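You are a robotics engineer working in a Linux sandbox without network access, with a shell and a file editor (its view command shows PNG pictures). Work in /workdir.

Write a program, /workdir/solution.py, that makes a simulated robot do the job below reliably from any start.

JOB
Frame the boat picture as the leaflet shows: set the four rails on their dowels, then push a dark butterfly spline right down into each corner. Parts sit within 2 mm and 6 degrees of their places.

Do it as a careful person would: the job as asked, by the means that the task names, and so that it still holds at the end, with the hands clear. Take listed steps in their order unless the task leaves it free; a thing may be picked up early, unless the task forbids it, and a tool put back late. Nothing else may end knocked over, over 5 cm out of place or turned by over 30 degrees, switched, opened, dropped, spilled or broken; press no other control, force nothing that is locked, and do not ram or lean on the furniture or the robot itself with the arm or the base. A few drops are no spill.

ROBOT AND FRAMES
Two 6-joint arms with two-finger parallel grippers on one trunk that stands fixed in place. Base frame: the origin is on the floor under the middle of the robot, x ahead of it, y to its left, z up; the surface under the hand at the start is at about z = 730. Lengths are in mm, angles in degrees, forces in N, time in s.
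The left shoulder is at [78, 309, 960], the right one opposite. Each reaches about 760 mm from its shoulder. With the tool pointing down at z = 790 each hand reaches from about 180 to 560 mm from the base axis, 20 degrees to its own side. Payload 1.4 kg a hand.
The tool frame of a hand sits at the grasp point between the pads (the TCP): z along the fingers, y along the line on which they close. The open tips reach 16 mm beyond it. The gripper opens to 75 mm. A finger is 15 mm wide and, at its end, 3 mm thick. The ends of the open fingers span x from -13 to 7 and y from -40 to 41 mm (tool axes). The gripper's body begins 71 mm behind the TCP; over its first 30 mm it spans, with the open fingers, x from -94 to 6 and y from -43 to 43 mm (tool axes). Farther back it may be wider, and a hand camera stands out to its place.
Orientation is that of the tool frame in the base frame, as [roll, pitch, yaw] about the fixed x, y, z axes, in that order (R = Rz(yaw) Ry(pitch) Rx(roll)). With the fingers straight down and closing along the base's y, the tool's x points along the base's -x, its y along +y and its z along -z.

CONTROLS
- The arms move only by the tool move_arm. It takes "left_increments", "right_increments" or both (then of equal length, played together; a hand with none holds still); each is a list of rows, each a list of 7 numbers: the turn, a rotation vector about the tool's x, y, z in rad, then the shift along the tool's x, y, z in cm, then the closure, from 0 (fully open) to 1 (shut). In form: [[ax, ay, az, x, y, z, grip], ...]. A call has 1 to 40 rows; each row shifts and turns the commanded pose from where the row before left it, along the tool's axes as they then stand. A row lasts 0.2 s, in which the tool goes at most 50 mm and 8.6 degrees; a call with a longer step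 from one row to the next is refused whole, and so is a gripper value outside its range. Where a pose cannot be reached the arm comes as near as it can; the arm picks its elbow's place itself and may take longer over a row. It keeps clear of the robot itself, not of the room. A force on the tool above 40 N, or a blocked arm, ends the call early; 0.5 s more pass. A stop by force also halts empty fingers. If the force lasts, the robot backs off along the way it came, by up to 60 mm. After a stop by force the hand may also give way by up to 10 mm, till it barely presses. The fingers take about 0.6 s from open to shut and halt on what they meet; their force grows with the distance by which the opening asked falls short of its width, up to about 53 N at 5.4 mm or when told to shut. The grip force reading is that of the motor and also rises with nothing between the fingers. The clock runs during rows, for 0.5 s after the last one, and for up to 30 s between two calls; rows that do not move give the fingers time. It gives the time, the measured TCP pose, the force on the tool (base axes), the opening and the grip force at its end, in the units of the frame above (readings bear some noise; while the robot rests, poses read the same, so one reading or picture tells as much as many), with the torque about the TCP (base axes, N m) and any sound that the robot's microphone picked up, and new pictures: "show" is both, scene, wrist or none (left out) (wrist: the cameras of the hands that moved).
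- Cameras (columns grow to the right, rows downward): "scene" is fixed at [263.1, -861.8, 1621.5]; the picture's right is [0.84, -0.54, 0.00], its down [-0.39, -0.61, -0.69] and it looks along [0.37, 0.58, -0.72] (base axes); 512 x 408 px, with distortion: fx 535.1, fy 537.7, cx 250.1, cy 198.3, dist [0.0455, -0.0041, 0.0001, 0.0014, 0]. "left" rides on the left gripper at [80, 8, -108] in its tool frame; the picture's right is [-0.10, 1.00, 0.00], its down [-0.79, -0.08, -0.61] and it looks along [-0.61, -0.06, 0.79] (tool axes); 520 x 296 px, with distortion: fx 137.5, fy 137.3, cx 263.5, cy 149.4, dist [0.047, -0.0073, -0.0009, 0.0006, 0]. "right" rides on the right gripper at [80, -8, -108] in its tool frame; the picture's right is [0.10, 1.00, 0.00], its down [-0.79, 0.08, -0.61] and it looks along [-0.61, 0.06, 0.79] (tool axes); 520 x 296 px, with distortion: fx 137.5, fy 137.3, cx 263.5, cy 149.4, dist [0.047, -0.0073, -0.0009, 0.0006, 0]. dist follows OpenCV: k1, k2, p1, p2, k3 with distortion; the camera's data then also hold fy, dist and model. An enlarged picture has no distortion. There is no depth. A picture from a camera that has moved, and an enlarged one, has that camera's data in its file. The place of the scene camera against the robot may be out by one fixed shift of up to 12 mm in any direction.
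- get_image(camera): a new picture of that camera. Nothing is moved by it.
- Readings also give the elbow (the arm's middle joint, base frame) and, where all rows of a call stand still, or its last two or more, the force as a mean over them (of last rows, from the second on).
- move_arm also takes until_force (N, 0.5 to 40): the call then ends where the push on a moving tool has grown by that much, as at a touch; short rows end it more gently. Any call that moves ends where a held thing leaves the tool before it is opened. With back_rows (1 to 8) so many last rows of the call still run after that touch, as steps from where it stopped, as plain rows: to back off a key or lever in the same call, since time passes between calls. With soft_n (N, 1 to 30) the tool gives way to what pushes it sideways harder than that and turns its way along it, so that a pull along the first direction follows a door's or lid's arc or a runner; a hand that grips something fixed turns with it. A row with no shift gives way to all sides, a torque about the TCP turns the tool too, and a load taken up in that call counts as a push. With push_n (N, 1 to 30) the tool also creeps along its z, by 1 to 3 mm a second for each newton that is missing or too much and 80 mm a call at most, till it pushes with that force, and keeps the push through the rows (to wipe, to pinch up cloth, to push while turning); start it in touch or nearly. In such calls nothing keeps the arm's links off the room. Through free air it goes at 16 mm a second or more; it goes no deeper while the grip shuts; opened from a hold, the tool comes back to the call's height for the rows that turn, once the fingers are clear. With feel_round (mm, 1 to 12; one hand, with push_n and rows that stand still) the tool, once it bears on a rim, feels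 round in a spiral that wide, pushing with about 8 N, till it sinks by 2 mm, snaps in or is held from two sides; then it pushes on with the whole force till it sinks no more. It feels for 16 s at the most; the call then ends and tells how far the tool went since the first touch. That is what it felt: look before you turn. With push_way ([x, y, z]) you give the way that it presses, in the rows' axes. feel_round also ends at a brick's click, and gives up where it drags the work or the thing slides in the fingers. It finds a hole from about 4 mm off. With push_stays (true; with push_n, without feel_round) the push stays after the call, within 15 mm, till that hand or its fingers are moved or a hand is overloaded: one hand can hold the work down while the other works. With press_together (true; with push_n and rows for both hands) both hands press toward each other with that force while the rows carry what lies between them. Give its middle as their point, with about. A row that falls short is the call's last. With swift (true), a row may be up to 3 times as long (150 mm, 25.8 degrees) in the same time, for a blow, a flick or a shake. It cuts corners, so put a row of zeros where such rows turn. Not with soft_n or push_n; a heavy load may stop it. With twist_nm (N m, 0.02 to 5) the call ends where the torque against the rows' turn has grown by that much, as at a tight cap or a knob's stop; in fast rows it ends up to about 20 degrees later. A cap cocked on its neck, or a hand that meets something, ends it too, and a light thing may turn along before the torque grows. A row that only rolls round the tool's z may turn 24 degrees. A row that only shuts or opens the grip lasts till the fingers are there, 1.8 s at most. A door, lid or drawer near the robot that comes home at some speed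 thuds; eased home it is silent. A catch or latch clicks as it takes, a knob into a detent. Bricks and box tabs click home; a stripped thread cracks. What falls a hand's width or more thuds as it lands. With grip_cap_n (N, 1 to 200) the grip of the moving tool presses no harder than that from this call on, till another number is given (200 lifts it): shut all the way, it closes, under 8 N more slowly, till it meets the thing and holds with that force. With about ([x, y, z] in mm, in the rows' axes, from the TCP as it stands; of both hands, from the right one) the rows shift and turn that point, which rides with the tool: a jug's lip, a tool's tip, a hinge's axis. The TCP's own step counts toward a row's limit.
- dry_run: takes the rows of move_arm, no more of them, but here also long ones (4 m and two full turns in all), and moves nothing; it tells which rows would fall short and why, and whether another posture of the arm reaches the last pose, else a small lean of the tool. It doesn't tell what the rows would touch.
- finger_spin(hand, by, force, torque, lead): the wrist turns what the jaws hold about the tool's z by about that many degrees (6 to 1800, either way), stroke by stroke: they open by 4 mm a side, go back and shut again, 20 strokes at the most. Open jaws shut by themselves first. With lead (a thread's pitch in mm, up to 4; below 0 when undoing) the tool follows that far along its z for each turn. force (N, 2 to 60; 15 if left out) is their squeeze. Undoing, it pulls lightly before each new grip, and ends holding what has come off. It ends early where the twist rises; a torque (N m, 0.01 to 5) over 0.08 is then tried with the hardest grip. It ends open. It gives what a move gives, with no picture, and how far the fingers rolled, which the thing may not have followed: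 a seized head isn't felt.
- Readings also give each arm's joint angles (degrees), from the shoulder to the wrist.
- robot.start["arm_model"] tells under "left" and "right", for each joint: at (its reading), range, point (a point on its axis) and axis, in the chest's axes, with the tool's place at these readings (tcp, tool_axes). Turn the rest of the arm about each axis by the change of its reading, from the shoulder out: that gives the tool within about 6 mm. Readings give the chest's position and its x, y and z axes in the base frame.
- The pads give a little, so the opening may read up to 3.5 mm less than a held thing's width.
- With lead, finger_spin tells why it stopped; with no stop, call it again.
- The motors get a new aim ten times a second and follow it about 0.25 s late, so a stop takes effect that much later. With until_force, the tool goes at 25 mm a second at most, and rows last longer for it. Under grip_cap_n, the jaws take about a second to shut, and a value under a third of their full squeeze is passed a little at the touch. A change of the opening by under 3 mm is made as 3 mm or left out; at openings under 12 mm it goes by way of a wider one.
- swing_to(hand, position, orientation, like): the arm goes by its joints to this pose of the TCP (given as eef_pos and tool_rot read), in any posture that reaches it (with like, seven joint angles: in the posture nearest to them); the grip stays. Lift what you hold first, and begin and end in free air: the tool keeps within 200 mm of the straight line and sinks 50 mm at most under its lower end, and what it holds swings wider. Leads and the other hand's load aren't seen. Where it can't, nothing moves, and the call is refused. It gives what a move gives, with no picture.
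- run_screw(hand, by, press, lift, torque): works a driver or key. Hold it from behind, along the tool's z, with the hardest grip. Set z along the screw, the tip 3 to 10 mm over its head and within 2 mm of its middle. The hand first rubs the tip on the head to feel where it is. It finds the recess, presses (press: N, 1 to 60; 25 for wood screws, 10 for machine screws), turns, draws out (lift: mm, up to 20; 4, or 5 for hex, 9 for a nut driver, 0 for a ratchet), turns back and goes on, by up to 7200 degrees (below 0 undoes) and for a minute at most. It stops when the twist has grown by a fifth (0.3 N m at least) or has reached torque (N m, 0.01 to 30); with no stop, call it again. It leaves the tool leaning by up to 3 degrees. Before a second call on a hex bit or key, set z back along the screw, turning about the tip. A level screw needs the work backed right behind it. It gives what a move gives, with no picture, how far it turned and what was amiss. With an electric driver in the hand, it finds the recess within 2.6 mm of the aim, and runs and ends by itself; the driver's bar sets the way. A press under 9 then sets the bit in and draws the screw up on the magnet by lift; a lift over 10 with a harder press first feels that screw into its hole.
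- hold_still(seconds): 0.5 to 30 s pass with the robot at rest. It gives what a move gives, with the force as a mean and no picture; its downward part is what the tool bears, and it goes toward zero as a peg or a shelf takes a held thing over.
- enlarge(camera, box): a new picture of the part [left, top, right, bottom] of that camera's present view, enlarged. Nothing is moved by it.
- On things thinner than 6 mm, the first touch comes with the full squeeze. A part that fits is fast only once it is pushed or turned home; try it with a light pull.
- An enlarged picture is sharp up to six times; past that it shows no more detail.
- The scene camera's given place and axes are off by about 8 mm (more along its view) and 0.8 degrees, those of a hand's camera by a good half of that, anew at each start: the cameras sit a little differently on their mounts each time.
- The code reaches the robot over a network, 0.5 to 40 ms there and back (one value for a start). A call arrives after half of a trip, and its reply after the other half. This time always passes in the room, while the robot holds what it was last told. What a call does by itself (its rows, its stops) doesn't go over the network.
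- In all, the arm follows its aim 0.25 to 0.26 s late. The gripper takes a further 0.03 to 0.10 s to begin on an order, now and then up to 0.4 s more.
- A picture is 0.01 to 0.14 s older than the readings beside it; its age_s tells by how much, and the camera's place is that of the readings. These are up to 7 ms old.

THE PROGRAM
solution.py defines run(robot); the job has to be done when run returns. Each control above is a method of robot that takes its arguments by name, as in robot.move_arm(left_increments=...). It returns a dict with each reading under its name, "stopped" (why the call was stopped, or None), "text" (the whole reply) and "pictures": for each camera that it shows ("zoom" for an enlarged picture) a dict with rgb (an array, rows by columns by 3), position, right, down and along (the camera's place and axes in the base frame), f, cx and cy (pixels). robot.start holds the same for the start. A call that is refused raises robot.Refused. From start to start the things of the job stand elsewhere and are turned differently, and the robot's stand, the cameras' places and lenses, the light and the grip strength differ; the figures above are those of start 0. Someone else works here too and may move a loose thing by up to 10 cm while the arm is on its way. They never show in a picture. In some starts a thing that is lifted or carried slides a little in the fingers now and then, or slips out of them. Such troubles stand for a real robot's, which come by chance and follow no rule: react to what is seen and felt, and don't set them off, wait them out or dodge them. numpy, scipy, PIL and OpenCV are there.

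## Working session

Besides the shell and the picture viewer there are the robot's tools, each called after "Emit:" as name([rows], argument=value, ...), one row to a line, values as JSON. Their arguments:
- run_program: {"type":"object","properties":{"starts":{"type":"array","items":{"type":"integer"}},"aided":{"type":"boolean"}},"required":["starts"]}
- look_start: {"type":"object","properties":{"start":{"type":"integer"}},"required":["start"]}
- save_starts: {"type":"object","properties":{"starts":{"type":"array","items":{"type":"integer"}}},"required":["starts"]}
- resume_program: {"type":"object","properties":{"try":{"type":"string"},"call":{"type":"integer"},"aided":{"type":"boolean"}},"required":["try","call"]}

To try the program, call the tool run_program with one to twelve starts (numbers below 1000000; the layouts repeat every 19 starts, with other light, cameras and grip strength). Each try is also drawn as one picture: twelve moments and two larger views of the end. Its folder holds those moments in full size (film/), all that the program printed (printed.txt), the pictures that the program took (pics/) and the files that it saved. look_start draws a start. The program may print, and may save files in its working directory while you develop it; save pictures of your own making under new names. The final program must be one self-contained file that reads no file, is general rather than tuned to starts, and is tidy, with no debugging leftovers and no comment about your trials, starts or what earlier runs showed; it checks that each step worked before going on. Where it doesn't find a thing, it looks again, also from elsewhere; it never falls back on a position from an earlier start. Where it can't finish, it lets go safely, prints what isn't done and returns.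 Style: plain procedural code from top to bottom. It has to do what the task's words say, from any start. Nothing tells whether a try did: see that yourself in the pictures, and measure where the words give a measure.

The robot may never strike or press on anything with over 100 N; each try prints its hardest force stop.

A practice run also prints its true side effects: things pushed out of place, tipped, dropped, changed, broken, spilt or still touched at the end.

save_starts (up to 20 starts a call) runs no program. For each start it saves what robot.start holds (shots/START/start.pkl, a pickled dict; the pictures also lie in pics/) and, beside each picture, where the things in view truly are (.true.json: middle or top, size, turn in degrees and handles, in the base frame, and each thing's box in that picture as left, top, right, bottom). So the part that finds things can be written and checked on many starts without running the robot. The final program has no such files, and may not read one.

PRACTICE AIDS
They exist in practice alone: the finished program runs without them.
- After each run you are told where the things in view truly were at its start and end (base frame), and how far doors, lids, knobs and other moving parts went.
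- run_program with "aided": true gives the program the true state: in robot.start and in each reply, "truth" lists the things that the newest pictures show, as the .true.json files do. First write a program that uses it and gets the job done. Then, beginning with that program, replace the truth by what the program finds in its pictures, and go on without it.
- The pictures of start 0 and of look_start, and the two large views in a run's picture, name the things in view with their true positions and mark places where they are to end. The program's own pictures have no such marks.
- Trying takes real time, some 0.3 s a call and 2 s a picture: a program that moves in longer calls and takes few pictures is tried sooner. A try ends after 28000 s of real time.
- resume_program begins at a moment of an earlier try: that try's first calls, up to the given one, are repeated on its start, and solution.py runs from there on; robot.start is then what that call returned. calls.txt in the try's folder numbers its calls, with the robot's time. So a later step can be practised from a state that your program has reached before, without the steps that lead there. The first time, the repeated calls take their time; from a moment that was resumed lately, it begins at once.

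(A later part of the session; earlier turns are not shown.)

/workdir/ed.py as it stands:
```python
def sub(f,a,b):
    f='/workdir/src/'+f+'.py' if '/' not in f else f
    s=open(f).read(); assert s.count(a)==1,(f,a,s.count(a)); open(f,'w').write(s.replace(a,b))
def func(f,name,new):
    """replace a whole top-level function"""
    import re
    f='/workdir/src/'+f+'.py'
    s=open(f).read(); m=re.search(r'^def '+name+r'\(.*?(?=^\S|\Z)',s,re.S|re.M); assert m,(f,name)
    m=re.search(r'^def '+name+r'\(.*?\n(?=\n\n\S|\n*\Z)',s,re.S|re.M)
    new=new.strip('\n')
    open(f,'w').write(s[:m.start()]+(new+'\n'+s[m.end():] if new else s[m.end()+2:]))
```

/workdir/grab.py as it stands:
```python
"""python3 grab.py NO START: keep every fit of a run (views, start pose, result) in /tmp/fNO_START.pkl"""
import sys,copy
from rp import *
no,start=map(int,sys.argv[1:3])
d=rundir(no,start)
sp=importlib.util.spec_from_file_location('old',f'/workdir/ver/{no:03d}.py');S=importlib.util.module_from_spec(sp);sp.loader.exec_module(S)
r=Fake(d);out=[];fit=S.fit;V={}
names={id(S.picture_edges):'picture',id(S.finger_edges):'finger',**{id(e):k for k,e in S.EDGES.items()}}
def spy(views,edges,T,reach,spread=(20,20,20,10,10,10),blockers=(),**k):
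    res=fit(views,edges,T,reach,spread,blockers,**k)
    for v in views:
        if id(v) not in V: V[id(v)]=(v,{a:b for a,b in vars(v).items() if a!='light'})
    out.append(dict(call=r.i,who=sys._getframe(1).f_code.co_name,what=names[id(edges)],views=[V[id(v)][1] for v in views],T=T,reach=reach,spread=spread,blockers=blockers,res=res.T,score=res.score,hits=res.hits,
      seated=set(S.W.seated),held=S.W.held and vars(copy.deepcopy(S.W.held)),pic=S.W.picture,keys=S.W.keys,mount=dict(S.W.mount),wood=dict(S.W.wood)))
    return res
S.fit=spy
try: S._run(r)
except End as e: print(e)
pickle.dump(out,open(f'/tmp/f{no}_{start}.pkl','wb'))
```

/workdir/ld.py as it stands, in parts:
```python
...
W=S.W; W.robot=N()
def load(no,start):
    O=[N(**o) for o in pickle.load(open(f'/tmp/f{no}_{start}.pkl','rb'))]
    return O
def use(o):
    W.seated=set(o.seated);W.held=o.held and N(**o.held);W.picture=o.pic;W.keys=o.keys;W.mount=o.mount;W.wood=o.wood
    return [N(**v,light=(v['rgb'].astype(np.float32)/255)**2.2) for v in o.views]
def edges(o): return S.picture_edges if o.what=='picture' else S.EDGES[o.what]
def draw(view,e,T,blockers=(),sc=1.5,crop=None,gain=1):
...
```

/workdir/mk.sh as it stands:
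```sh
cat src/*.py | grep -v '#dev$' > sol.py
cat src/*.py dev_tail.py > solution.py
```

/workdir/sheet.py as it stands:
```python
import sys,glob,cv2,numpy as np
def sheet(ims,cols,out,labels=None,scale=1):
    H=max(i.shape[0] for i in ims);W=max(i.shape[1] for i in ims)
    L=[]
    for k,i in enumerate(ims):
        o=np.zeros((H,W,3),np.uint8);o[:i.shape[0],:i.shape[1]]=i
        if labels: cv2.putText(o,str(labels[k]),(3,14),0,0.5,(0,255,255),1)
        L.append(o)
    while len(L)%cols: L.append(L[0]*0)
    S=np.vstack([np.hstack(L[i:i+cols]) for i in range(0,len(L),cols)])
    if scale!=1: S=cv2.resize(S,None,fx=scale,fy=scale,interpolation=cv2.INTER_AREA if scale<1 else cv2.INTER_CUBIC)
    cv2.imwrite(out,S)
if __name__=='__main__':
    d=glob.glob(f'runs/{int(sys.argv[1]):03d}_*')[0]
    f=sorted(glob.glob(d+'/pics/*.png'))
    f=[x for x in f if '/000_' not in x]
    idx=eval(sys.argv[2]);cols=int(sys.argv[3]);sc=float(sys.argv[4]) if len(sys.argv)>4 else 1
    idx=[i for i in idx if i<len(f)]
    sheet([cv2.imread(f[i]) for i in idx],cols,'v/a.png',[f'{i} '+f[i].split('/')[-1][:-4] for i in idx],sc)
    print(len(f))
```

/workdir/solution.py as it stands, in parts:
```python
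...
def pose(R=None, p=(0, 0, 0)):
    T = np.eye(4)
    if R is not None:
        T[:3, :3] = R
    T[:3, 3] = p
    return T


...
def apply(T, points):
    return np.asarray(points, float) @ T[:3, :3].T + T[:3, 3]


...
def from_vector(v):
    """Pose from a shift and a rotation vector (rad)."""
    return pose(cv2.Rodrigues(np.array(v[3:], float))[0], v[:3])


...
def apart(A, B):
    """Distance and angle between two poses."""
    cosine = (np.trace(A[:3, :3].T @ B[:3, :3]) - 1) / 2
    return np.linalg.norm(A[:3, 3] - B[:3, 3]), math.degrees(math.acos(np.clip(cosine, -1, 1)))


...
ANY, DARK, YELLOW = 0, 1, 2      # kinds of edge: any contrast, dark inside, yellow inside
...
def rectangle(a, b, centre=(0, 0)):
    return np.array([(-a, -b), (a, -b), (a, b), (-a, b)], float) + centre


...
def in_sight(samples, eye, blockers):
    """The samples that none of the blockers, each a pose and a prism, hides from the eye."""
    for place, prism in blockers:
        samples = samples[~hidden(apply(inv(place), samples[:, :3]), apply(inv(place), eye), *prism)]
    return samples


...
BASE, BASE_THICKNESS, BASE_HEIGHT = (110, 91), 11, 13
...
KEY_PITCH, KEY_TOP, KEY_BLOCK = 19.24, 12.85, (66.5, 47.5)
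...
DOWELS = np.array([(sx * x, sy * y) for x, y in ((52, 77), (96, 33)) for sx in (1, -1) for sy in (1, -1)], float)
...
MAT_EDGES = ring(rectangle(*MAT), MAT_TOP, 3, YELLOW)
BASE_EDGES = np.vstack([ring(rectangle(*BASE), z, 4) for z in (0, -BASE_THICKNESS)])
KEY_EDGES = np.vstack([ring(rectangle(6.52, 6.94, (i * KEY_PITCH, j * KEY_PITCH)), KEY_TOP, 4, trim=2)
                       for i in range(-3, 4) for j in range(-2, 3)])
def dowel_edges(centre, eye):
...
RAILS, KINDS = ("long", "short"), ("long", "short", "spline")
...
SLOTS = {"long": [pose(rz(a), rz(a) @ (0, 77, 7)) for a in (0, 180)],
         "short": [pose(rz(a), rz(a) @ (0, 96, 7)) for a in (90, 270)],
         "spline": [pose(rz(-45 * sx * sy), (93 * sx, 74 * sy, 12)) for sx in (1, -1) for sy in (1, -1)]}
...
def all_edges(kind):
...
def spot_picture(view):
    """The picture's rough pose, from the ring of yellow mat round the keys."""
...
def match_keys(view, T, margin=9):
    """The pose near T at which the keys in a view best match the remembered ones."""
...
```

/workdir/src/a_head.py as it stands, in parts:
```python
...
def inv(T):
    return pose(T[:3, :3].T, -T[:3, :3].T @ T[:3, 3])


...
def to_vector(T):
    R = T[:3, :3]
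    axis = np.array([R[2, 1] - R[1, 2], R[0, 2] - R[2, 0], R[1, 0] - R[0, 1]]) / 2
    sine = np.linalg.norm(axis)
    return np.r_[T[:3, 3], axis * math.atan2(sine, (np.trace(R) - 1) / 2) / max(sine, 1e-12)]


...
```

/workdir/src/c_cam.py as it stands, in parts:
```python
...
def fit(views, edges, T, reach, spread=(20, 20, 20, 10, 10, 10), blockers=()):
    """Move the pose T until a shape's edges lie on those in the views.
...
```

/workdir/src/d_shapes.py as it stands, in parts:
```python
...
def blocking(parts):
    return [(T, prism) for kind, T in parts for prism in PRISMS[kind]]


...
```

View /workdir/v/a.png

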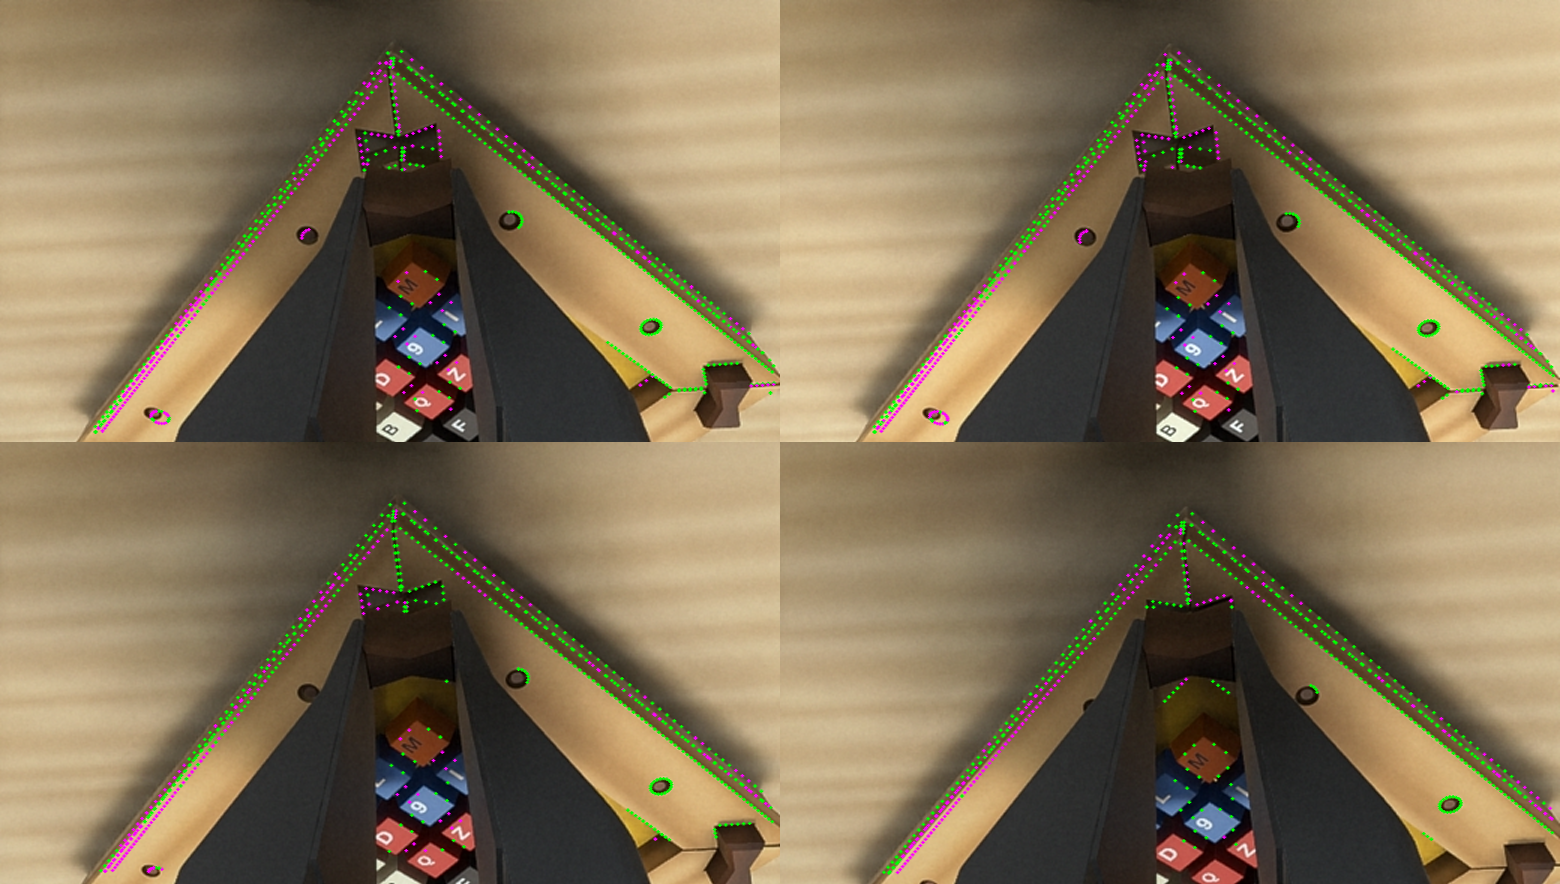

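```bash
cd /workdir; cat > q8.py <<'E'
from ld import *
O=load(12,0)
seen=set()
for o in O:
    if o.what=='picture' and o.call>1020 and len(o.views)==1 and o.call not in seen:
        seen.add(o.call)
        v=use(o); B=S.blocking([(W.held.kind,v[0].tool@W.held.in_hand)] if W.held else [])
        out=[]
        for reach,lean in ((2.4,.3),(2.4,3),(4,.3),(4,3)):
            r=S.fit(v,S.picture_edges,o.pic,reach,(30,30,30,lean,lean,15),B); out.append(f"{r.score:.2f} {S.to_vector(S.inv(o.pic)@r.T)*S.DEG}")
        print(o.call,round(v[0].f),v[0].joints.round(),*out,sep=' | ')
E
python q8.py
```

```text
1028 | 287 | [-52.  49.  76.  60.   4. -53.] | 0.53 [ 1.7  0.8 -4.8  0.1  0.2 -0.2] | 0.59 [ 0.9  0.7 -2.3  1.7 -1.8 -0.4] | 0.82 [-1.9 -1.4 -1.2 -0.3  0.5 -0.1] | 0.84 [-2.2 -1.5 -1.5 -0.7  1.  -0. ]
1034 | 291 | [-53.  48.  76.  60.   4. -53.] | 0.82 [ 0.3  0.9  0.6 -0.3  0.5  0.3] | 0.83 [-0.   0.7  0.1 -0.9  1.1  0.4] | 0.83 [ 0.3  0.9  0.6 -0.3  0.5  0.3] | 0.83 [-0.1  0.8  0.2 -0.8  1.1  0.4]
1037 | 408 | [-53.  49.  78.  58.   4. -53.] | 0.69 [ 0.6 -1.  -1.   0.1  0.   0.3] | 0.69 [ 0.6 -0.9 -1.   0.2 -0.   0.3] | 0.75 [ 0.3 -1.7 -0.8 -0.2  0.3  0.2] | 0.75 [ 0.2 -1.8 -1.  -0.3  0.5  0.1]
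1040 | 293 | [-53.  48.  77.  60.   4. -53.] | 0.83 [ 0.  -0.2 -0.  -0.3  0.5 -0.1] | 0.84 [-0.3 -0.4 -0.4 -0.8  1.   0. ] | 0.83 [ 0.  -0.2 -0.  -0.3  0.5 -0.1] | 0.82 [-0.3 -0.5 -0.5 -1.   1.1  0. ]
1043 | 408 | [-53.  49.  78.  58.   4. -53.] | 0.73 [ 0.2 -0.9 -0.8 -0.   0.1  0.3] | 0.71 [ 0.2 -0.7 -0.8  0.2  0.1  0.4] | 0.75 [ 0.  -1.3 -0.7 -0.1  0.3  0.2] | 0.74 [-0.1 -1.3 -0.9 -0.2  0.5  0.2]
1046 | 291 | [-53.  48.  77.  60.   4. -53.] | 0.84 [ 0.1 -0.   0.3 -0.3  0.4  0. ] | 0.83 [-0.2 -0.2 -0.  -0.7  0.9  0.1] | 0.83 [ 0.1 -0.   0.3 -0.3  0.4  0. ] | 0.83 [-0.3 -0.2 -0.1 -0.8  1.   0.1]
1049 | 408 | [-53.  49.  78.  58.   4. -53.] | 0.73 [ 0.2 -0.9 -1.1  0.   0.1  0.3] | 0.72 [ 0.2 -0.7 -1.2  0.2  0.   0.3] | 0.75 [ 0.  -1.4 -1.  -0.1  0.2  0.2] | 0.76 [-0.1 -1.4 -1.2 -0.2  0.5  0.2]
1052 | 293 | [-53.  48.  76.  60.   4. -53.] | 0.84 [ 0.  -0.2  0.2 -0.3  0.4 -0.1] | 0.86 [-0.3 -0.3 -0.2 -0.8  0.9  0. ] | 0.84 [ 0.  -0.2  0.2 -0.3  0.4 -0.1] | 0.84 [-0.3 -0.4 -0.3 -1.   1.   0. ]
1055 | 408 | [-53.  49.  78.  58.   4. -53.] | 0.71 [ 0.1 -0.7 -1.2 -0.1  0.2  0.3] | 0.71 [ 0.  -0.7 -1.4 -0.1  0.3  0.3] | 0.77 [-0.  -1.1 -1.2 -0.1  0.3  0.3] | 0.77 [-0.1 -1.1 -1.4 -0.1  0.6  0.3]
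1057 | 408 | [-53.  49.  78.  57.   4. -53.] | 0.75 [ 0.1 -0.5 -0.1 -0.1  0.2  0.3] | 0.74 [ 0.1 -0.6 -0.1 -0.2  0.3  0.2] | 0.74 [ 0.1 -0.6 -0.  -0.2  0.2  0.3] | 0.74 [ 0.  -0.7 -0.1 -0.3  0.3  0.2]
1059 | 408 | [-53.  49.  79.  56.   4. -53.] | 0.73 [ 0.1 -1.  -0.7 -0.1  0.1 -0.1] | 0.73 [ 0.1 -0.9 -0.8 -0.   0.1 -0.1] | 0.73 [ 0.  -1.2 -0.7 -0.1  0.2 -0.1] | 0.73 [-0.1 -1.3 -0.9 -0.2  0.4 -0.1]
1062 | 293 | [-53.  48.  77.  60.   4. -54.] | 0.83 [-0.4 -0.   0.1 -0.3  0.4 -0.3] | 0.84 [-0.7 -0.2 -0.3 -0.9  1.1 -0.2] | 0.84 [-0.3 -0.   0.1 -0.3  0.4 -0.4] | 0.84 [-0.7 -0.2 -0.3 -0.9  1.1 -0.2]
1065 | 408 | [-53.  49.  78.  58.   4. -54.] | 0.71 [ 0.1 -0.9 -0.8 -0.   0.1  0.3] | 0.69 [ 0.1 -0.8 -0.9  0.1  0.1  0.3] | 0.73 [-0.  -1.3 -0.7 -0.2  0.3  0.2] | 0.73 [-0.1 -1.3 -0.9 -0.3  0.5  0.2]
1067 | 408 | [-53.  49.  79.  57.   4. -53.] | 0.75 [ 0.4 -0.8  0.4 -0.   0.1  0.1] | 0.75 [ 0.4 -0.8  0.4 -0.   0.1  0.1] | 0.75 [ 0.4 -0.9  0.4 -0.1  0.1  0.1] | 0.75 [ 0.3 -1.   0.4 -0.2  0.2  0.1]
1069 | 408 | [-54.  49.  78.  56.   4. -53.] | 0.74 [-0.  -0.3 -0.5 -0.1  0.1 -0. ] | 0.74 [-0.1 -0.3 -0.6 -0.2  0.2 -0. ] | 0.74 [-0.  -0.3 -0.5 -0.1  0.1 -0. ] | 0.75 [-0.1 -0.3 -0.6 -0.2  0.3 -0. ]
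1071 | 408 | [-54.  50.  78.  56.   4. -53.] | 0.73 [-0.2  0.3 -0.5 -0.1  0.1  0.1] | 0.73 [-0.3  0.2 -0.7 -0.1  0.3  0.1] | 0.72 [-0.2  0.3 -0.5 -0.1  0.1  0.1] | 0.73 [-0.3  0.2 -0.7 -0.1  0.3  0.1]
1073 | 408 | [-54.  50.  79.  56.   4. -53.] | 0.73 [ 0.2  0.4 -0.7 -0.   0.1  0.2] | 0.74 [ 0.1  0.3 -0.8 -0.   0.2  0.2] | 0.73 [ 0.2  0.4 -0.7 -0.   0.1  0.2] | 0.73 [ 0.2  0.3 -0.8 -0.   0.2  0.2]
1075 | 408 | [-54.  50.  78.  56.   4. -54.] | 0.71 [-0.3  0.2 -0.9  0.   0.2 -0. ] | 0.72 [-0.3  0.2 -1.1  0.1  0.3  0. ] | 0.70 [-0.3  0.2 -0.9  0.   0.2 -0. ] | 0.72 [-0.3  0.2 -1.1  0.1  0.3  0. ]
1077 | 408 | [-54.  50.  78.  56.   4. -54.] | 0.72 [-0.6  0.4  1.1  0.   0.2  0.1] | 0.72 [-0.7  0.3  0.7  0.   0.5  0.1] | 0.79 [-1.1 -1.7  3.1 -0.3  0.2 -0.1] | 0.78 [-1.5 -1.3  0.2 -0.9  1.7 -0.3]
1079 | 408 | [-54.  50.  79.  56.   4. -54.] | 0.68 [ 0.3  0.5 -0.3  0.1  0.2  0. ] | 0.70 [ 0.2  0.8 -0.2  1.1  0.2  0.3] | 0.79 [-0.3 -1.6  1.9 -0.3  0.1 -0.2] | 0.80 [-1.2 -0.  -5.2 -0.2  3.5 -0.1]
1084 | 300 | [-54.  48.  77.  60.   4. -54.] | 0.78 [-0.3 -0.7  1.3  0.3 -0.3 -0.3] | 0.78 [-0.2 -0.5  1.6  1.1 -0.6 -0.3] | 0.89 [-0.7 -2.   2.  -0.1  0.2 -0.7] | 0.88 [-0.7 -2.1  1.9 -0.1  0.3 -0.7]
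1085 | 523 | [-54.  48.  77.  60.   4. -54.] | 0.79 [-0.1 -0.   0.3  0.  -0.2  0.2] | 0.78 [-0.1 -0.   0.5  0.  -0.3  0.2] | 0.79 [-0.1 -0.   0.3  0.  -0.2  0.2] | 0.78 [-0.1 -0.   0.4 -0.  -0.2  0.2]
1088 | 287 | [-53.  49.  75.  61.   5. -53.] | 0.80 [-0.4  2.2 -1.2 -0.   0.2  0.4] | 0.83 [-0.6  1.2  0.5 -0.9 -0.1  0.3] | 0.87 [-0.3  2.3 -1.6 -0.3  0.3  0.2] | 0.85 [-0.5  2.2 -1.9 -0.7  0.6  0.2]
1099 | 298 | [-53.  48.  74.  63.   6. -53.] | 0.70 [ 1.1  0.3 -0.9  0.5 -0.3 -0.1] | 0.70 [ 1.2  0.3 -0.5  1.1 -0.6 -0.1] | 0.93 [ 0.6 -1.6  0.8 -0.  -0.1 -0.3] | 0.93 [ 0.6 -1.6  0.8 -0.  -0.1 -0.3]
1100 | 544 | [-53.  48.  74.  63.   6. -53.] | 0.86 [ 0.1 -0.   0.1  0.  -0.2  0. ] | 0.86 [ 0.2 -0.1  0.6 -0.  -0.5  0. ] | 0.86 [ 0.1 -0.   0.1  0.  -0.2  0. ] | 0.85 [ 0.2 -0.1  0.7 -0.  -0.5  0. ]
```

```bash
cd /workdir; cat > q8.py <<'E'
from ld import *
O=load(12,0)
seen=set();ims=[]
for o in O:
    if o.what=='picture' and o.call in (1034,1099) and o.call not in seen:
        seen.add(o.call)
        v=use(o); B=S.blocking([(W.held.kind,v[0].tool@W.held.in_hand)] if W.held else [])
        r=S.fit(v,S.picture_edges,o.pic,4,(30,30,30,1,1,15),B)
        ims.append(draw(v[0],edges(o),r.T,B,sc=3)[:700,150:1400])
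cv2.imwrite('v/a.png',np.vstack(ims))
E
python q8.py
```

```text
(no output)
```

View /workdir/v/a.png

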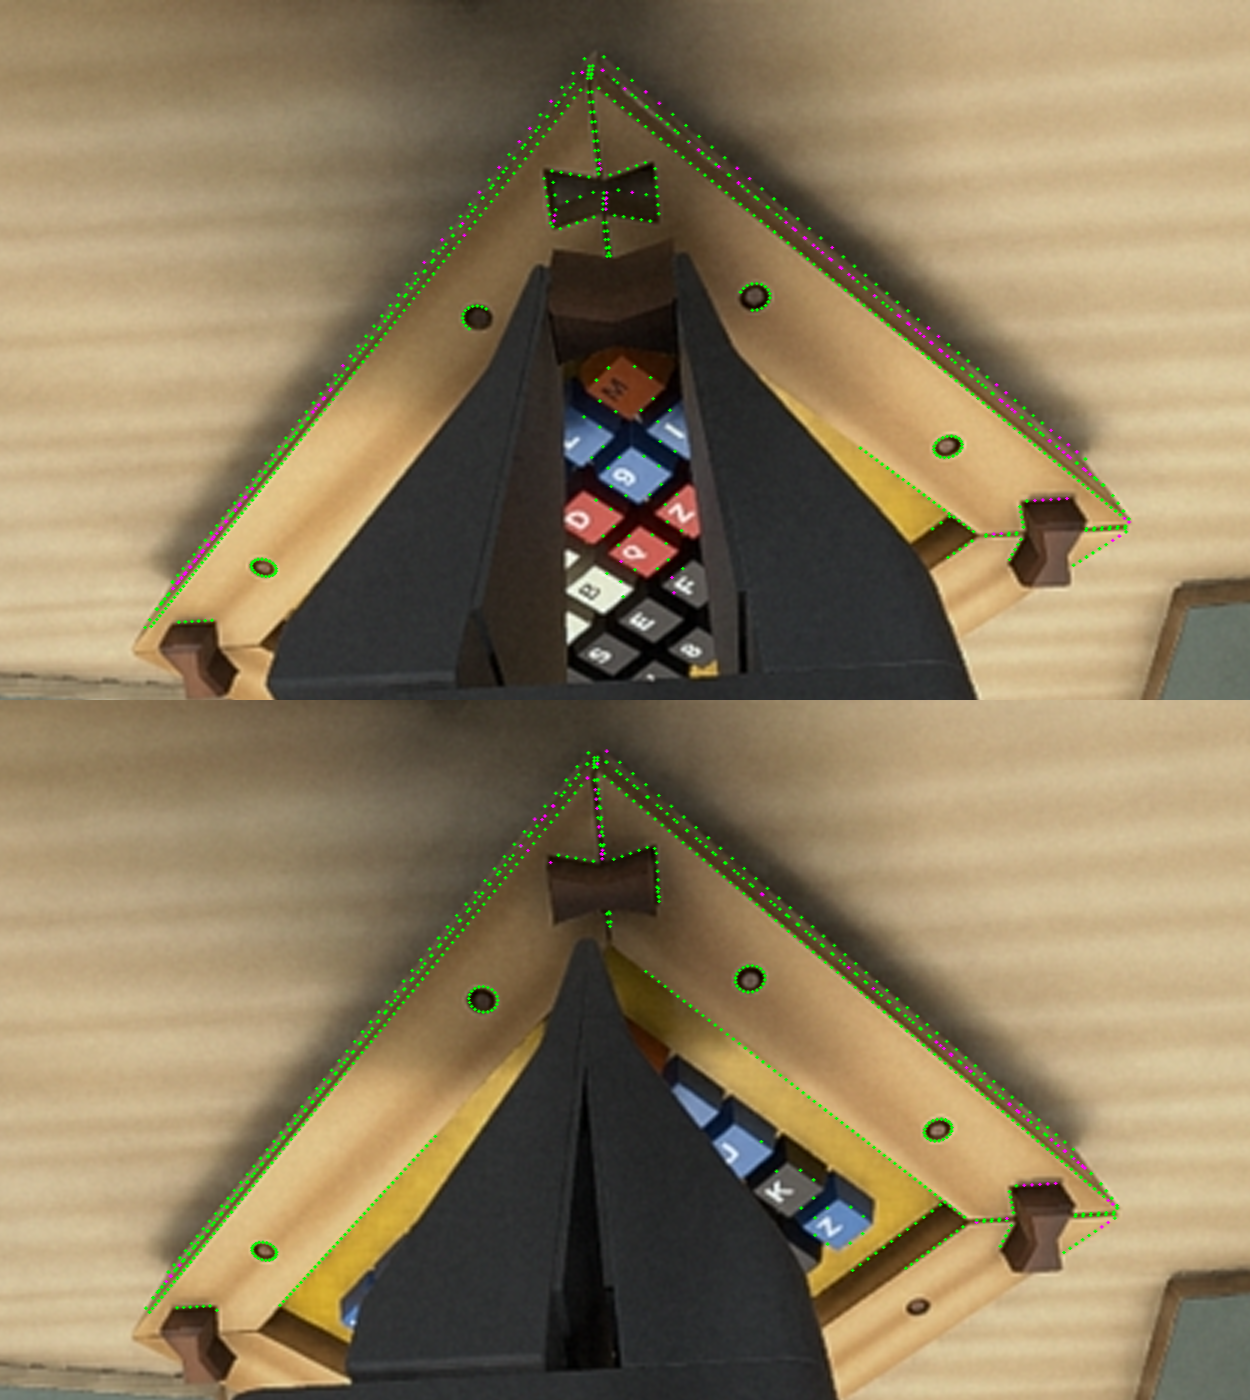

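```bash
cd /workdir; (python grab.py 12 6 & python grab.py 12 8; wait) >/dev/null; cat > q9.py <<'E'
from ld import *
import sys
from solution import *
def variant(name):
    def e(view, eye, coarse):
        fine = np.vstack([BASE_EDGES, KEY_EDGES] + [dowel_edges(c, eye) for c in DOWELS])
        mat, samples = MAT_EDGES.copy(), []
        for kind, index in W.seated:
            if kind in RAILS:
                slot, rail = SLOTS[kind][index], all_edges(kind)
                if name=='A': rail = rail[(rail[:, 2] > -7) | (rail[:, 1] > -13)]
                else:
                    rail = rail[rail[:, 2] > 6.9]
                    if 'o' in name and coarse: rail=rail[rail[:,1]<13.9]
                    if 't' in name: rail=rail[(abs(rail[:,1])<13.9)|(np.arange(len(rail))%2==0)]
                    if 'b' in name: fine=fine[apply(inv(slot), fine[:, :3])[:, 1] < 13]
                    if 'c' in name: fine=fine[(apply(inv(slot), fine[:, :3])[:, 1] < 13)|(fine[:,2]<-5)]
                samples.append(np.c_[apply(slot, rail[:, :3]), rail[:, 3:6] @ slot[:3, :3].T, rail[:, 6]])
                mat[apply(inv(slot), mat[:, :3])[:, 1] > -14.5, 6] = ANY
        if not coarse: samples.append(fine)
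        solids = [(pose(), (rectangle(*BASE), -BASE_THICKNESS, 0)), (pose(), (rectangle(64, 45), 0, KEY_TOP - 0.5))]
        solids += blocking((kind, SLOTS[kind][index]) for kind, index in W.seated)
        return in_sight(np.vstack([mat, *samples]), eye, solids)
    return e
cases=[]
for st in (0,6,8):
    seen=set()
    for o in load(12,st):
        if o.what=='picture' and o.reach<2 and o.seated and o.held and o.call not in seen: seen.add(o.call); cases.append(o)
cases=cases[::3]
print(len(cases))
for name,reach in eval(sys.argv[1]):
    rng=np.random.default_rng(0); res={k:[] for k in KINDS}
    for o in cases:
        v=use(o); B=blocking([(W.held.kind,v[0].tool@W.held.in_hand)]); c=apply(inv(o.pic),(v[0].tool@W.held.in_hand)[:3,3]); c[2]=14
        R=[]
        for k in range(4):
            T=o.pic@pose(None,c)@from_vector(np.r_[rng.normal(0,.8,3),0,0,rng.normal(0,.005)])@pose(None,-c)
            r=fit(v,variant(name),T,reach,o.spread,B); R.append((r.score,r.hits,*apply(r.T,c)))
        R=np.array(R); b=R[R[:,0].argmax()]
        res[W.held.kind].append([R[:,0].mean(),R[:,0].min(),R[:,1].min(),np.linalg.norm(R[:,2:4]-b[2:4],axis=1).max()])
    for k,A in res.items():
        A=np.array(A); print(name,reach,k,len(A),'score %.2f min %.2f hits %d  spread med %.2f max %.2f n>0.4 %d'%(A[:,0].mean(),A[:,1].min(),A[:,2].min(),np.median(A[:,3]),A[:,3].max(),(A[:,3]>.4).sum()))
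E
(python q9.py "[('A',1.5),('A',3),('Bb',1.5),('Bb',3)]" > /tmp/a.txt & python q9.py "[('Bc',3),('Bbo',3),('Bbt',3),('Bbt',4)]" > /tmp/b.txt; wait); cat /tmp/a.txt /tmp/b.txt
```

```text
55
A 1.5 long 8 score 0.76 min 0.30 hits 54  spread med 1.68 max 2.73 n>0.4 6
A 1.5 short 17 score 0.80 min 0.22 hits 37  spread med 1.35 max 2.58 n>0.4 12
A 1.5 spline 30 score 0.80 min 0.41 hits 124  spread med 0.41 max 2.83 n>0.4 15
A 3 long 8 score 0.84 min 0.30 hits 52  spread med 1.57 max 2.98 n>0.4 5
A 3 short 17 score 0.88 min 0.41 hits 69  spread med 0.00 max 1.71 n>0.4 3
A 3 spline 30 score 0.84 min 0.48 hits 198  spread med 0.00 max 3.44 n>0.4 6
Bb 1.5 long 8 score 0.76 min 0.30 hits 54  spread med 1.68 max 2.73 n>0.4 6
Bb 1.5 short 17 score 0.81 min 0.22 hits 35  spread med 1.68 max 2.97 n>0.4 11
Bb 1.5 spline 30 score 0.86 min 0.29 hits 100  spread med 0.12 max 4.32 n>0.4 14
Bb 3 long 8 score 0.84 min 0.30 hits 52  spread med 1.57 max 2.98 n>0.4 5
Bb 3 short 17 score 0.90 min 0.30 hits 48  spread med 0.00 max 2.61 n>0.4 4
Bb 3 spline 30 score 0.92 min 0.54 hits 174  spread med 0.00 max 4.28 n>0.4 3
55
Bc 3 long 8 score 0.84 min 0.30 hits 52  spread med 1.57 max 2.98 n>0.4 5
Bc 3 short 17 score 0.90 min 0.30 hits 48  spread med 0.00 max 2.61 n>0.4 4
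Bc 3 spline 30 score 0.92 min 0.57 hits 174  spread med 0.00 max 3.34 n>0.4 3
Bbo 3 long 8 score 0.84 min 0.30 hits 52  spread med 1.57 max 2.98 n>0.4 5
Bbo 3 short 17 score 0.90 min 0.37 hits 58  spread med 0.00 max 2.02 n>0.4 4
Bbo 3 spline 30 score 0.92 min 0.49 hits 168  spread med 0.00 max 5.36 n>0.4 3
Bbt 3 long 8 score 0.84 min 0.30 hits 52  spread med 1.57 max 2.98 n>0.4 5
Bbt 3 short 17 score 0.90 min 0.36 hits 52  spread med 0.00 max 2.49 n>0.4 3
Bbt 3 spline 30 score 0.92 min 0.49 hits 121  spread med 0.00 max 4.26 n>0.4 2
Bbt 4 long 8 score 0.82 min 0.35 hits 72  spread med 1.48 max 2.11 n>0.4 5
Bbt 4 short 17 score 0.92 min 0.88 hits 107  spread med 0.00 max 0.01 n>0.4 0
Bbt 4 spline 30 score 0.92 min 0.85 hits 121  spread med 0.00 max 0.60 n>0.4 1
```

```bash
cd /workdir; sed -i 's/and o.seated and o.held/and o.held/; s/cases=cases\[::3\]/cases=cases[1::3]/' q9.py; (python q9.py "[('A',4),('Bb',4),('Bb',5),('Bb',2.4)]" > /tmp/a.txt & python q9.py "[('Bbt',4),('Bbt',5),('Bbt',6.5),('Bc',5)]" > /tmp/b.txt; wait); cat /tmp/a.txt /tmp/b.txt
```

```text
65
A 4 long 18 score 0.88 min 0.17 hits 32  spread med 0.00 max 2.26 n>0.4 3
A 4 short 17 score 0.90 min 0.50 hits 77  spread med 0.00 max 1.70 n>0.4 1
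A 4 spline 30 score 0.84 min 0.47 hits 198  spread med 0.00 max 4.17 n>0.4 6
Bb 4 long 18 score 0.88 min 0.17 hits 32  spread med 0.00 max 2.26 n>0.4 3
Bb 4 short 17 score 0.92 min 0.56 hits 82  spread med 0.00 max 2.50 n>0.4 1
Bb 4 spline 30 score 0.93 min 0.87 hits 174  spread med 0.00 max 0.25 n>0.4 0
Bb 5 long 18 score 0.87 min 0.39 hits 78  spread med 0.00 max 2.18 n>0.4 1
Bb 5 short 17 score 0.92 min 0.56 hits 82  spread med 0.00 max 2.49 n>0.4 1
Bb 5 spline 30 score 0.93 min 0.87 hits 174  spread med 0.00 max 0.00 n>0.4 0
Bb 2.4 long 18 score 0.89 min 0.50 hits 88  spread med 0.00 max 2.12 n>0.4 3
Bb 2.4 short 17 score 0.91 min 0.53 hits 86  spread med 0.00 max 3.08 n>0.4 3
Bb 2.4 spline 30 score 0.89 min 0.28 hits 92  spread med 0.00 max 4.11 n>0.4 7
65
Bbt 4 long 18 score 0.88 min 0.17 hits 32  spread med 0.00 max 2.26 n>0.4 3
Bbt 4 short 17 score 0.92 min 0.84 hits 109  spread med 0.00 max 0.11 n>0.4 0
Bbt 4 spline 30 score 0.91 min 0.84 hits 121  spread med 0.00 max 0.01 n>0.4 0
Bbt 5 long 18 score 0.87 min 0.39 hits 78  spread med 0.00 max 2.18 n>0.4 1
Bbt 5 short 17 score 0.92 min 0.86 hits 111  spread med 0.00 max 0.00 n>0.4 0
Bbt 5 spline 30 score 0.91 min 0.85 hits 121  spread med 0.00 max 0.01 n>0.4 0
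Bbt 6.5 long 18 score 0.87 min 0.37 hits 73  spread med 0.00 max 1.48 n>0.4 1
Bbt 6.5 short 17 score 0.92 min 0.88 hits 116  spread med 0.00 max 0.01 n>0.4 0
Bbt 6.5 spline 30 score 0.91 min 0.85 hits 121  spread med 0.00 max 0.01 n>0.4 0
Bc 5 long 18 score 0.87 min 0.39 hits 78  spread med 0.00 max 2.18 n>0.4 1
Bc 5 short 17 score 0.92 min 0.56 hits 82  spread med 0.00 max 2.49 n>0.4 1
Bc 5 spline 30 score 0.92 min 0.87 hits 174  spread med 0.00 max 0.00 n>0.4 0
```

```bash
cd /workdir; cat > e7.py <<'E'
from ed import *
func('d_shapes','picture_edges','''
def picture_edges(view, eye, coarse):
    """The edges of the picture and of the tops of the rails that sit on it."""
    samples = [MAT_EDGES] if coarse else [MAT_EDGES, BASE_EDGES, KEY_EDGES, *(dowel_edges(c, eye) for c in DOWELS)]
    samples, tops = np.vstack(samples), []
    for kind, index in W.seated:
        if kind in RAILS:
            slot, top = SLOTS[kind][index], all_edges(kind)
            top = top[(top[:, 2] == 7) & ((abs(top[:, 1]) < 13.9) | (np.arange(len(top)) % 2 == 0))]
            tops.append(np.c_[apply(slot, top[:, :3]), top[:, 3:6] @ slot[:3, :3].T, top[:, 6]])
            outward = apply(inv(slot), samples[:, :3])[:, 1]
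            samples[outward > -14.5, 6] = ANY
            samples = samples[outward < 13]
    solids = [(pose(), (rectangle(*BASE), -BASE_THICKNESS, 0)), (pose(), (rectangle(64, 45), 0, KEY_TOP - 0.5))]
    solids += blocking((kind, SLOTS[kind][index]) for kind, index in W.seated)
    return in_sight(np.vstack([samples, *tops]), eye, solids)
''')
E
python e7.py; sh mk.sh; cat > q9.py <<'E'
from ld import *
import sys
from solution import *
for st in eval(sys.argv[1]):
    seen=set()
    for o in load(12,st):
        if o.what=='picture' and o.keys is not None and len(o.views)==1 and o.views[0]['f']<380 and o.call not in seen and o.spread[3]<1:
            seen.add(o.call)
            v=use(o); B=blocking([(W.held.kind,v[0].tool@W.held.in_hand)] if W.held else [])
            K=match_keys(v[0],o.pic)
            R=[fit(v,picture_edges,T,reach,o.spread,B) for T,reach in ((K,2.4),(K,5),(o.pic,4),(o.pic,7),(o.pic,10))]
            b=max(R,key=lambda r:r.score)
            if min(r.score for r in R)<0.85: print(st,o.call,len(o.seated),W.held and W.held.kind,'%.2f'%o.score,' | '.join('%.2f %d %.1f'%(r.score,r.hits,apart(r.T,b.T)[0]) for r in R),'moved %.1f keys %.1f'%(apart(b.T,o.pic)[0],apart(b.T,K)[0]))
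    print(st,len(seen))
E
(python q9.py "[0]" > /tmp/a.txt & python q9.py "[6,8]" > /tmp/b.txt; wait); cat /tmp/a.txt /tmp/b.txt
```

```text
0 107 0 None 0.51 0.51 373 0.0 | 0.51 371 0.0 | 0.33 239 9.9 | 0.32 234 10.7 | 0.35 260 11.6 moved 9.2 keys 0.9
0 113 0 None 0.85 0.85 486 0.0 | 0.85 486 0.0 | 0.85 486 0.0 | 0.85 486 0.0 | 0.85 486 0.0 moved 0.6 keys 0.5
0 135 0 None 0.92 0.92 642 0.0 | 0.92 642 0.0 | 0.39 269 5.2 | 0.92 641 0.0 | 0.92 642 0.0 moved 8.9 keys 0.3
0 376 1 None 0.29 0.29 218 12.6 | 0.29 218 13.3 | 0.29 215 2.4 | 0.31 234 0.4 | 0.32 241 0.0 moved 2.4 keys 12.4
0 396 1 None 0.33 0.31 229 1.8 | 0.33 244 0.0 | 0.29 218 4.9 | 0.30 227 5.4 | 0.31 233 6.1 moved 4.5 keys 3.0
0 538 2 short 0.95 0.95 686 0.0 | 0.96 687 0.0 | 0.64 463 3.0 | 0.96 687 0.0 | 0.96 687 0.0 moved 3.5 keys 1.6
0 707 5 None 0.47 0.38 148 8.3 | 0.40 155 7.4 | 0.97 348 0.0 | 0.97 348 0.0 | 0.97 348 0.0 moved 2.3 keys 8.3
0 721 5 None 0.36 0.36 140 4.6 | 0.39 150 4.5 | 0.96 350 0.0 | 0.96 350 0.0 | 0.96 350 0.0 moved 2.6 keys 4.4
0 847 6 None 0.43 0.38 117 2.4 | 0.77 238 0.4 | 0.98 305 0.0 | 0.98 305 0.0 | 0.98 305 0.0 moved 1.3 keys 2.9
0 848 6 None 0.45 0.40 121 2.5 | 0.83 256 0.2 | 0.98 306 0.0 | 0.98 306 0.0 | 0.98 306 0.0 moved 1.2 keys 2.9
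0 852 6 None 0.37 0.34 99 6.2 | 0.37 106 6.1 | 0.99 302 0.0 | 0.99 301 0.0 | 0.99 301 0.0 moved 0.5 keys 5.3
0 867 6 None 0.39 0.39 106 10.2 | 0.40 110 10.3 | 0.52 119 4.8 | 0.97 205 0.0 | 0.97 205 0.0 moved 3.7 keys 10.2
0 921 6 None 0.92 0.93 939 0.0 | 0.93 939 0.0 | 0.62 635 1.7 | 0.93 938 0.0 | 0.93 938 0.0 moved 5.0 keys 0.3
0 938 6 spline 0.94 0.83 355 0.0 | 0.83 356 0.0 | 0.83 358 0.0 | 0.83 356 0.0 | 0.83 356 0.0 moved 3.9 keys 0.4
0 943 6 spline 0.95 0.35 56 6.4 | 0.88 140 0.0 | 0.88 140 0.0 | 0.88 140 0.0 | 0.88 140 0.0 moved 0.4 keys 6.5
0 947 6 spline 0.89 0.25 41 6.7 | 0.87 138 0.0 | 0.87 138 0.0 | 0.87 138 0.0 | 0.87 138 0.0 moved 0.5 keys 6.1
0 952 6 spline 0.91 0.42 74 10.5 | 0.89 145 0.0 | 0.89 145 0.0 | 0.89 145 0.0 | 0.89 145 0.0 moved 1.2 keys 6.0
0 955 6 spline 0.91 0.82 358 0.0 | 0.82 357 0.0 | 0.82 357 0.0 | 0.82 357 0.0 | 0.82 357 0.0 moved 0.7 keys 0.8
0 958 6 spline 0.89 0.36 67 13.0 | 0.34 64 19.0 | 0.91 154 0.0 | 0.91 154 0.0 | 0.91 154 0.0 moved 1.8 keys 10.3
0 970 6 spline 0.93 0.45 74 3.3 | 0.86 139 0.0 | 0.86 139 0.0 | 0.86 139 0.0 | 0.86 139 0.0 moved 0.3 keys 4.3
0 977 6 spline 0.90 0.85 137 0.0 | 0.86 138 0.0 | 0.84 136 0.0 | 0.84 136 0.0 | 0.85 137 0.0 moved 1.4 keys 1.3
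0 979 6 spline 0.94 0.36 58 4.4 | 0.87 141 0.0 | 0.87 141 0.0 | 0.87 141 0.0 | 0.87 141 0.0 moved 0.9 keys 6.2
0 981 6 spline 0.84 0.32 50 6.9 | 0.89 142 0.0 | 0.89 142 0.0 | 0.89 142 0.0 | 0.89 142 0.0 moved 1.4 keys 6.7
0 987 6 spline 0.93 0.26 43 7.8 | 0.90 144 0.0 | 0.90 144 0.0 | 0.90 144 0.0 | 0.90 144 0.0 moved 0.4 keys 6.5
0 993 7 None 0.84 0.82 334 0.0 | 0.82 334 0.0 | 0.83 335 0.0 | 0.82 334 0.0 | 0.82 334 0.0 moved 1.8 keys 1.3
0 997 7 None 0.82 0.81 342 0.0 | 0.82 344 0.0 | 0.82 344 0.0 | 0.81 342 0.0 | 0.81 342 0.0 moved 0.3 keys 0.3
0 1011 7 None 0.97 0.81 323 0.0 | 0.81 323 0.0 | 0.81 323 0.0 | 0.81 323 0.0 | 0.81 323 0.0 moved 0.8 keys 0.6
0 1040 7 spline 0.75 0.78 264 0.6 | 0.91 309 0.0 | 0.90 307 0.0 | 0.91 310 0.0 | 0.91 311 0.0 moved 0.2 keys 0.2
0 1088 8 None 0.39 0.40 163 8.9 | 0.40 165 7.6 | 0.96 324 0.0 | 0.96 321 0.1 | 0.95 320 0.2 moved 2.8 keys 9.1
0 1099 8 None 0.42 0.41 171 7.3 | 0.40 166 7.1 | 0.94 325 0.0 | 0.94 325 0.0 | 0.94 324 0.0 moved 1.9 keys 7.8
0 72
6 105 0 None 0.92 0.92 658 0.1 | 0.91 656 0.1 | 0.29 213 12.8 | 0.92 659 0.0 | 0.92 660 0.0 moved 10.1 keys 0.7
6 129 0 None 0.24 0.24 166 9.3 | 0.24 170 7.9 | 0.27 191 0.2 | 0.28 196 0.0 | 0.25 171 10.5 moved 1.6 keys 8.7
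6 530 6 None 0.34 0.37 140 7.0 | 0.43 157 4.5 | 0.92 300 0.0 | 0.92 300 0.0 | 0.92 300 0.0 moved 2.4 keys 8.0
6 541 6 None 0.44 0.30 129 6.4 | 0.43 177 5.8 | 0.93 330 0.0 | 0.93 330 0.0 | 0.93 330 0.0 moved 2.3 keys 5.9
6 579 7 None 0.43 0.49 208 3.0 | 0.87 336 0.1 | 0.94 360 0.0 | 0.94 360 0.0 | 0.94 360 0.0 moved 2.4 keys 4.8
6 590 7 None 0.54 0.47 196 4.4 | 0.59 235 1.5 | 0.94 356 0.0 | 0.94 356 0.0 | 0.94 356 0.0 moved 2.3 keys 3.1
6 609 7 spline 0.94 0.31 53 9.0 | 0.34 61 14.4 | 0.89 126 0.0 | 0.89 126 0.0 | 0.89 126 0.0 moved 1.5 keys 8.0
6 611 7 spline 0.94 0.25 42 6.6 | 0.34 56 11.5 | 0.88 122 0.0 | 0.88 122 0.0 | 0.88 122 0.0 moved 0.8 keys 8.6
6 613 7 spline 0.96 0.30 52 8.1 | 0.34 58 10.0 | 0.88 121 0.0 | 0.88 121 0.0 | 0.88 121 0.0 moved 0.9 keys 9.0
6 615 7 spline 0.89 0.31 52 9.6 | 0.41 67 15.8 | 0.90 123 0.0 | 0.90 123 0.0 | 0.90 123 0.0 moved 0.5 keys 9.1
6 617 7 spline 0.88 0.33 55 9.4 | 0.38 61 14.5 | 0.87 115 0.0 | 0.87 115 0.0 | 0.87 115 0.0 moved 0.4 keys 9.2
6 39
8 110 0 None 0.22 0.22 167 8.8 | 0.21 159 9.1 | 0.23 180 0.3 | 0.24 182 0.0 | 0.22 168 12.5 moved 1.1 keys 9.0
8 133 0 None 0.25 0.25 180 3.1 | 0.28 200 0.0 | 0.26 186 12.5 | 0.23 164 18.7 | 0.25 176 18.3 moved 12.3 keys 3.7
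8 160 0 None 0.22 0.22 160 6.0 | 0.23 167 7.2 | 0.21 157 4.6 | 0.20 148 3.6 | 0.24 178 0.0 moved 0.8 keys 5.4
8 335 1 long 0.87 0.84 567 0.0 | 0.84 566 0.0 | 0.84 565 0.0 | 0.84 566 0.0 | 0.84 567 0.0 moved 1.9 keys 1.2
8 474 4 spline 0.92 0.19 33 8.1 | 0.35 57 15.2 | 0.90 130 0.0 | 0.90 130 0.0 | 0.90 130 0.0 moved 2.4 keys 7.1
8 476 4 spline 0.82 0.24 38 11.7 | 0.17 29 9.7 | 0.92 128 0.0 | 0.92 128 0.0 | 0.92 128 0.0 moved 0.6 keys 7.3
8 478 4 spline 0.88 0.27 43 11.4 | 0.28 46 12.6 | 0.91 126 0.0 | 0.91 126 0.0 | 0.91 126 0.0 moved 0.4 keys 8.3
8 480 4 spline 0.84 0.20 31 10.5 | 0.29 46 14.1 | 0.91 121 0.0 | 0.91 121 0.0 | 0.91 121 0.0 moved 0.4 keys 8.5
8 543 6 None 0.33 0.41 187 4.8 | 0.44 199 4.7 | 0.89 371 0.0 | 0.89 371 0.0 | 0.90 372 0.0 moved 1.5 keys 6.3
8 544 6 None 0.40 0.40 184 5.0 | 0.44 201 4.9 | 0.88 365 0.0 | 0.88 366 0.0 | 0.88 366 0.0 moved 1.4 keys 6.3
8 550 6 None 0.44 0.37 148 3.0 | 0.53 193 2.5 | 0.91 312 0.0 | 0.91 312 0.0 | 0.91 312 0.0 moved 1.8 keys 3.8
8 611 7 None 0.36 0.34 151 8.8 | 0.41 184 7.5 | 0.94 356 0.0 | 0.94 356 0.0 | 0.94 356 0.0 moved 2.0 keys 7.8
8 622 7 None 0.41 0.35 154 6.8 | 0.38 170 7.5 | 0.92 344 0.0 | 0.92 344 0.0 | 0.92 344 0.0 moved 1.5 keys 6.5
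8 626 7 None 0.41 0.35 150 8.8 | 0.44 192 8.4 | 0.92 332 0.0 | 0.92 332 0.0 | 0.92 332 0.0 moved 1.9 keys 8.8
8 639 7 None 0.81 0.84 664 0.0 | 0.84 664 0.0 | 0.84 664 0.0 | 0.84 664 0.0 | 0.84 664 0.0 moved 0.7 keys 0.9
8 48
```

```bash
cd /workdir; cat > q9.py <<'E'
from ld import *
import sys
from solution import *
for st in eval(sys.argv[1]):
    seen=set()
    for o in load(12,st):
        if o.what=='picture' and o.keys is not None and len(o.views)==1 and o.views[0]['f']<380 and o.call not in seen and o.spread[3]<1 and o.who=='fit_picture' and o.reach>2:
            seen.add(o.call)
            v=use(o); B=blocking([(W.held.kind,v[0].tool@W.held.in_hand)] if W.held else [])
            G=spot_picture(v[0])
            if G is None: print(st,o.call,len(o.seated),'no spot',round(v[0].f),round(v[0].tool[2,3])); continue
            K=match_keys(v[0],G)
            R=[fit(v,picture_edges,T,reach,o.spread,B) for T,reach in ((G,12),(G,7),(K,4),(o.pic,10))]
            b=max(R,key=lambda r:r.score)
            if R[0].score<0.8: print(st,o.call,len(o.seated),W.held and W.held.kind,round(v[0].tool[2,3]),' | '.join('%.2f %d %.1f'%(r.score,r.hits,apart(r.T,b.T)[0]) for r in R),'spot off %.1f %.1f'%apart(b.T,G))
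    print(st,len(seen))
E
(python q9.py "[0]" > /tmp/a.txt & python q9.py "[6,8]" > /tmp/b.txt; wait); cat /tmp/a.txt /tmp/b.txt
```

```text
0 688 4 no spot 335 811
0 828 5 no spot 308 811
0 843 6 no spot 310 813
0 867 6 no spot 285 811
0 952 6 no spot 365 799
0 981 6 no spot 365 795
0 1011 7 None 814 0.79 305 26.9 | 0.79 305 26.9 | 0.80 306 26.9 | 0.81 323 0.0 spot off 27.9 89.1
0 1028 7 no spot 287 809
0 1034 7 no spot 291 809
0 1040 7 no spot 293 811
0 1046 7 no spot 291 810
0 1052 7 no spot 293 810
0 1062 7 no spot 293 808
0 1084 8 no spot 300 812
0 1088 8 None 809 0.45 147 4.0 | 0.45 145 7.5 | 0.49 189 4.5 | 0.95 320 0.0 spot off 2.9 5.1
0 49
6 493 5 no spot 325 812
6 526 6 no spot 320 813
6 557 6 no spot 308 813
6 560 6 no spot 378 803
6 570 6 no spot 378 789
6 575 7 no spot 306 813
6 30
8 476 4 no spot 371 798
8 480 4 no spot 371 792
8 518 5 no spot 287 813
8 521 5 no spot 378 804
8 523 5 no spot 378 796
8 525 5 no spot 378 795
8 527 5 no spot 378 793
8 529 5 no spot 378 790
8 531 5 no spot 378 789
8 533 5 no spot 378 788
8 539 6 no spot 289 812
8 550 6 no spot 284 814
8 562 6 no spot 269 839
8 578 6 no spot 317 815
8 592 6 no spot 317 812
8 607 7 no spot 320 814
8 46
```

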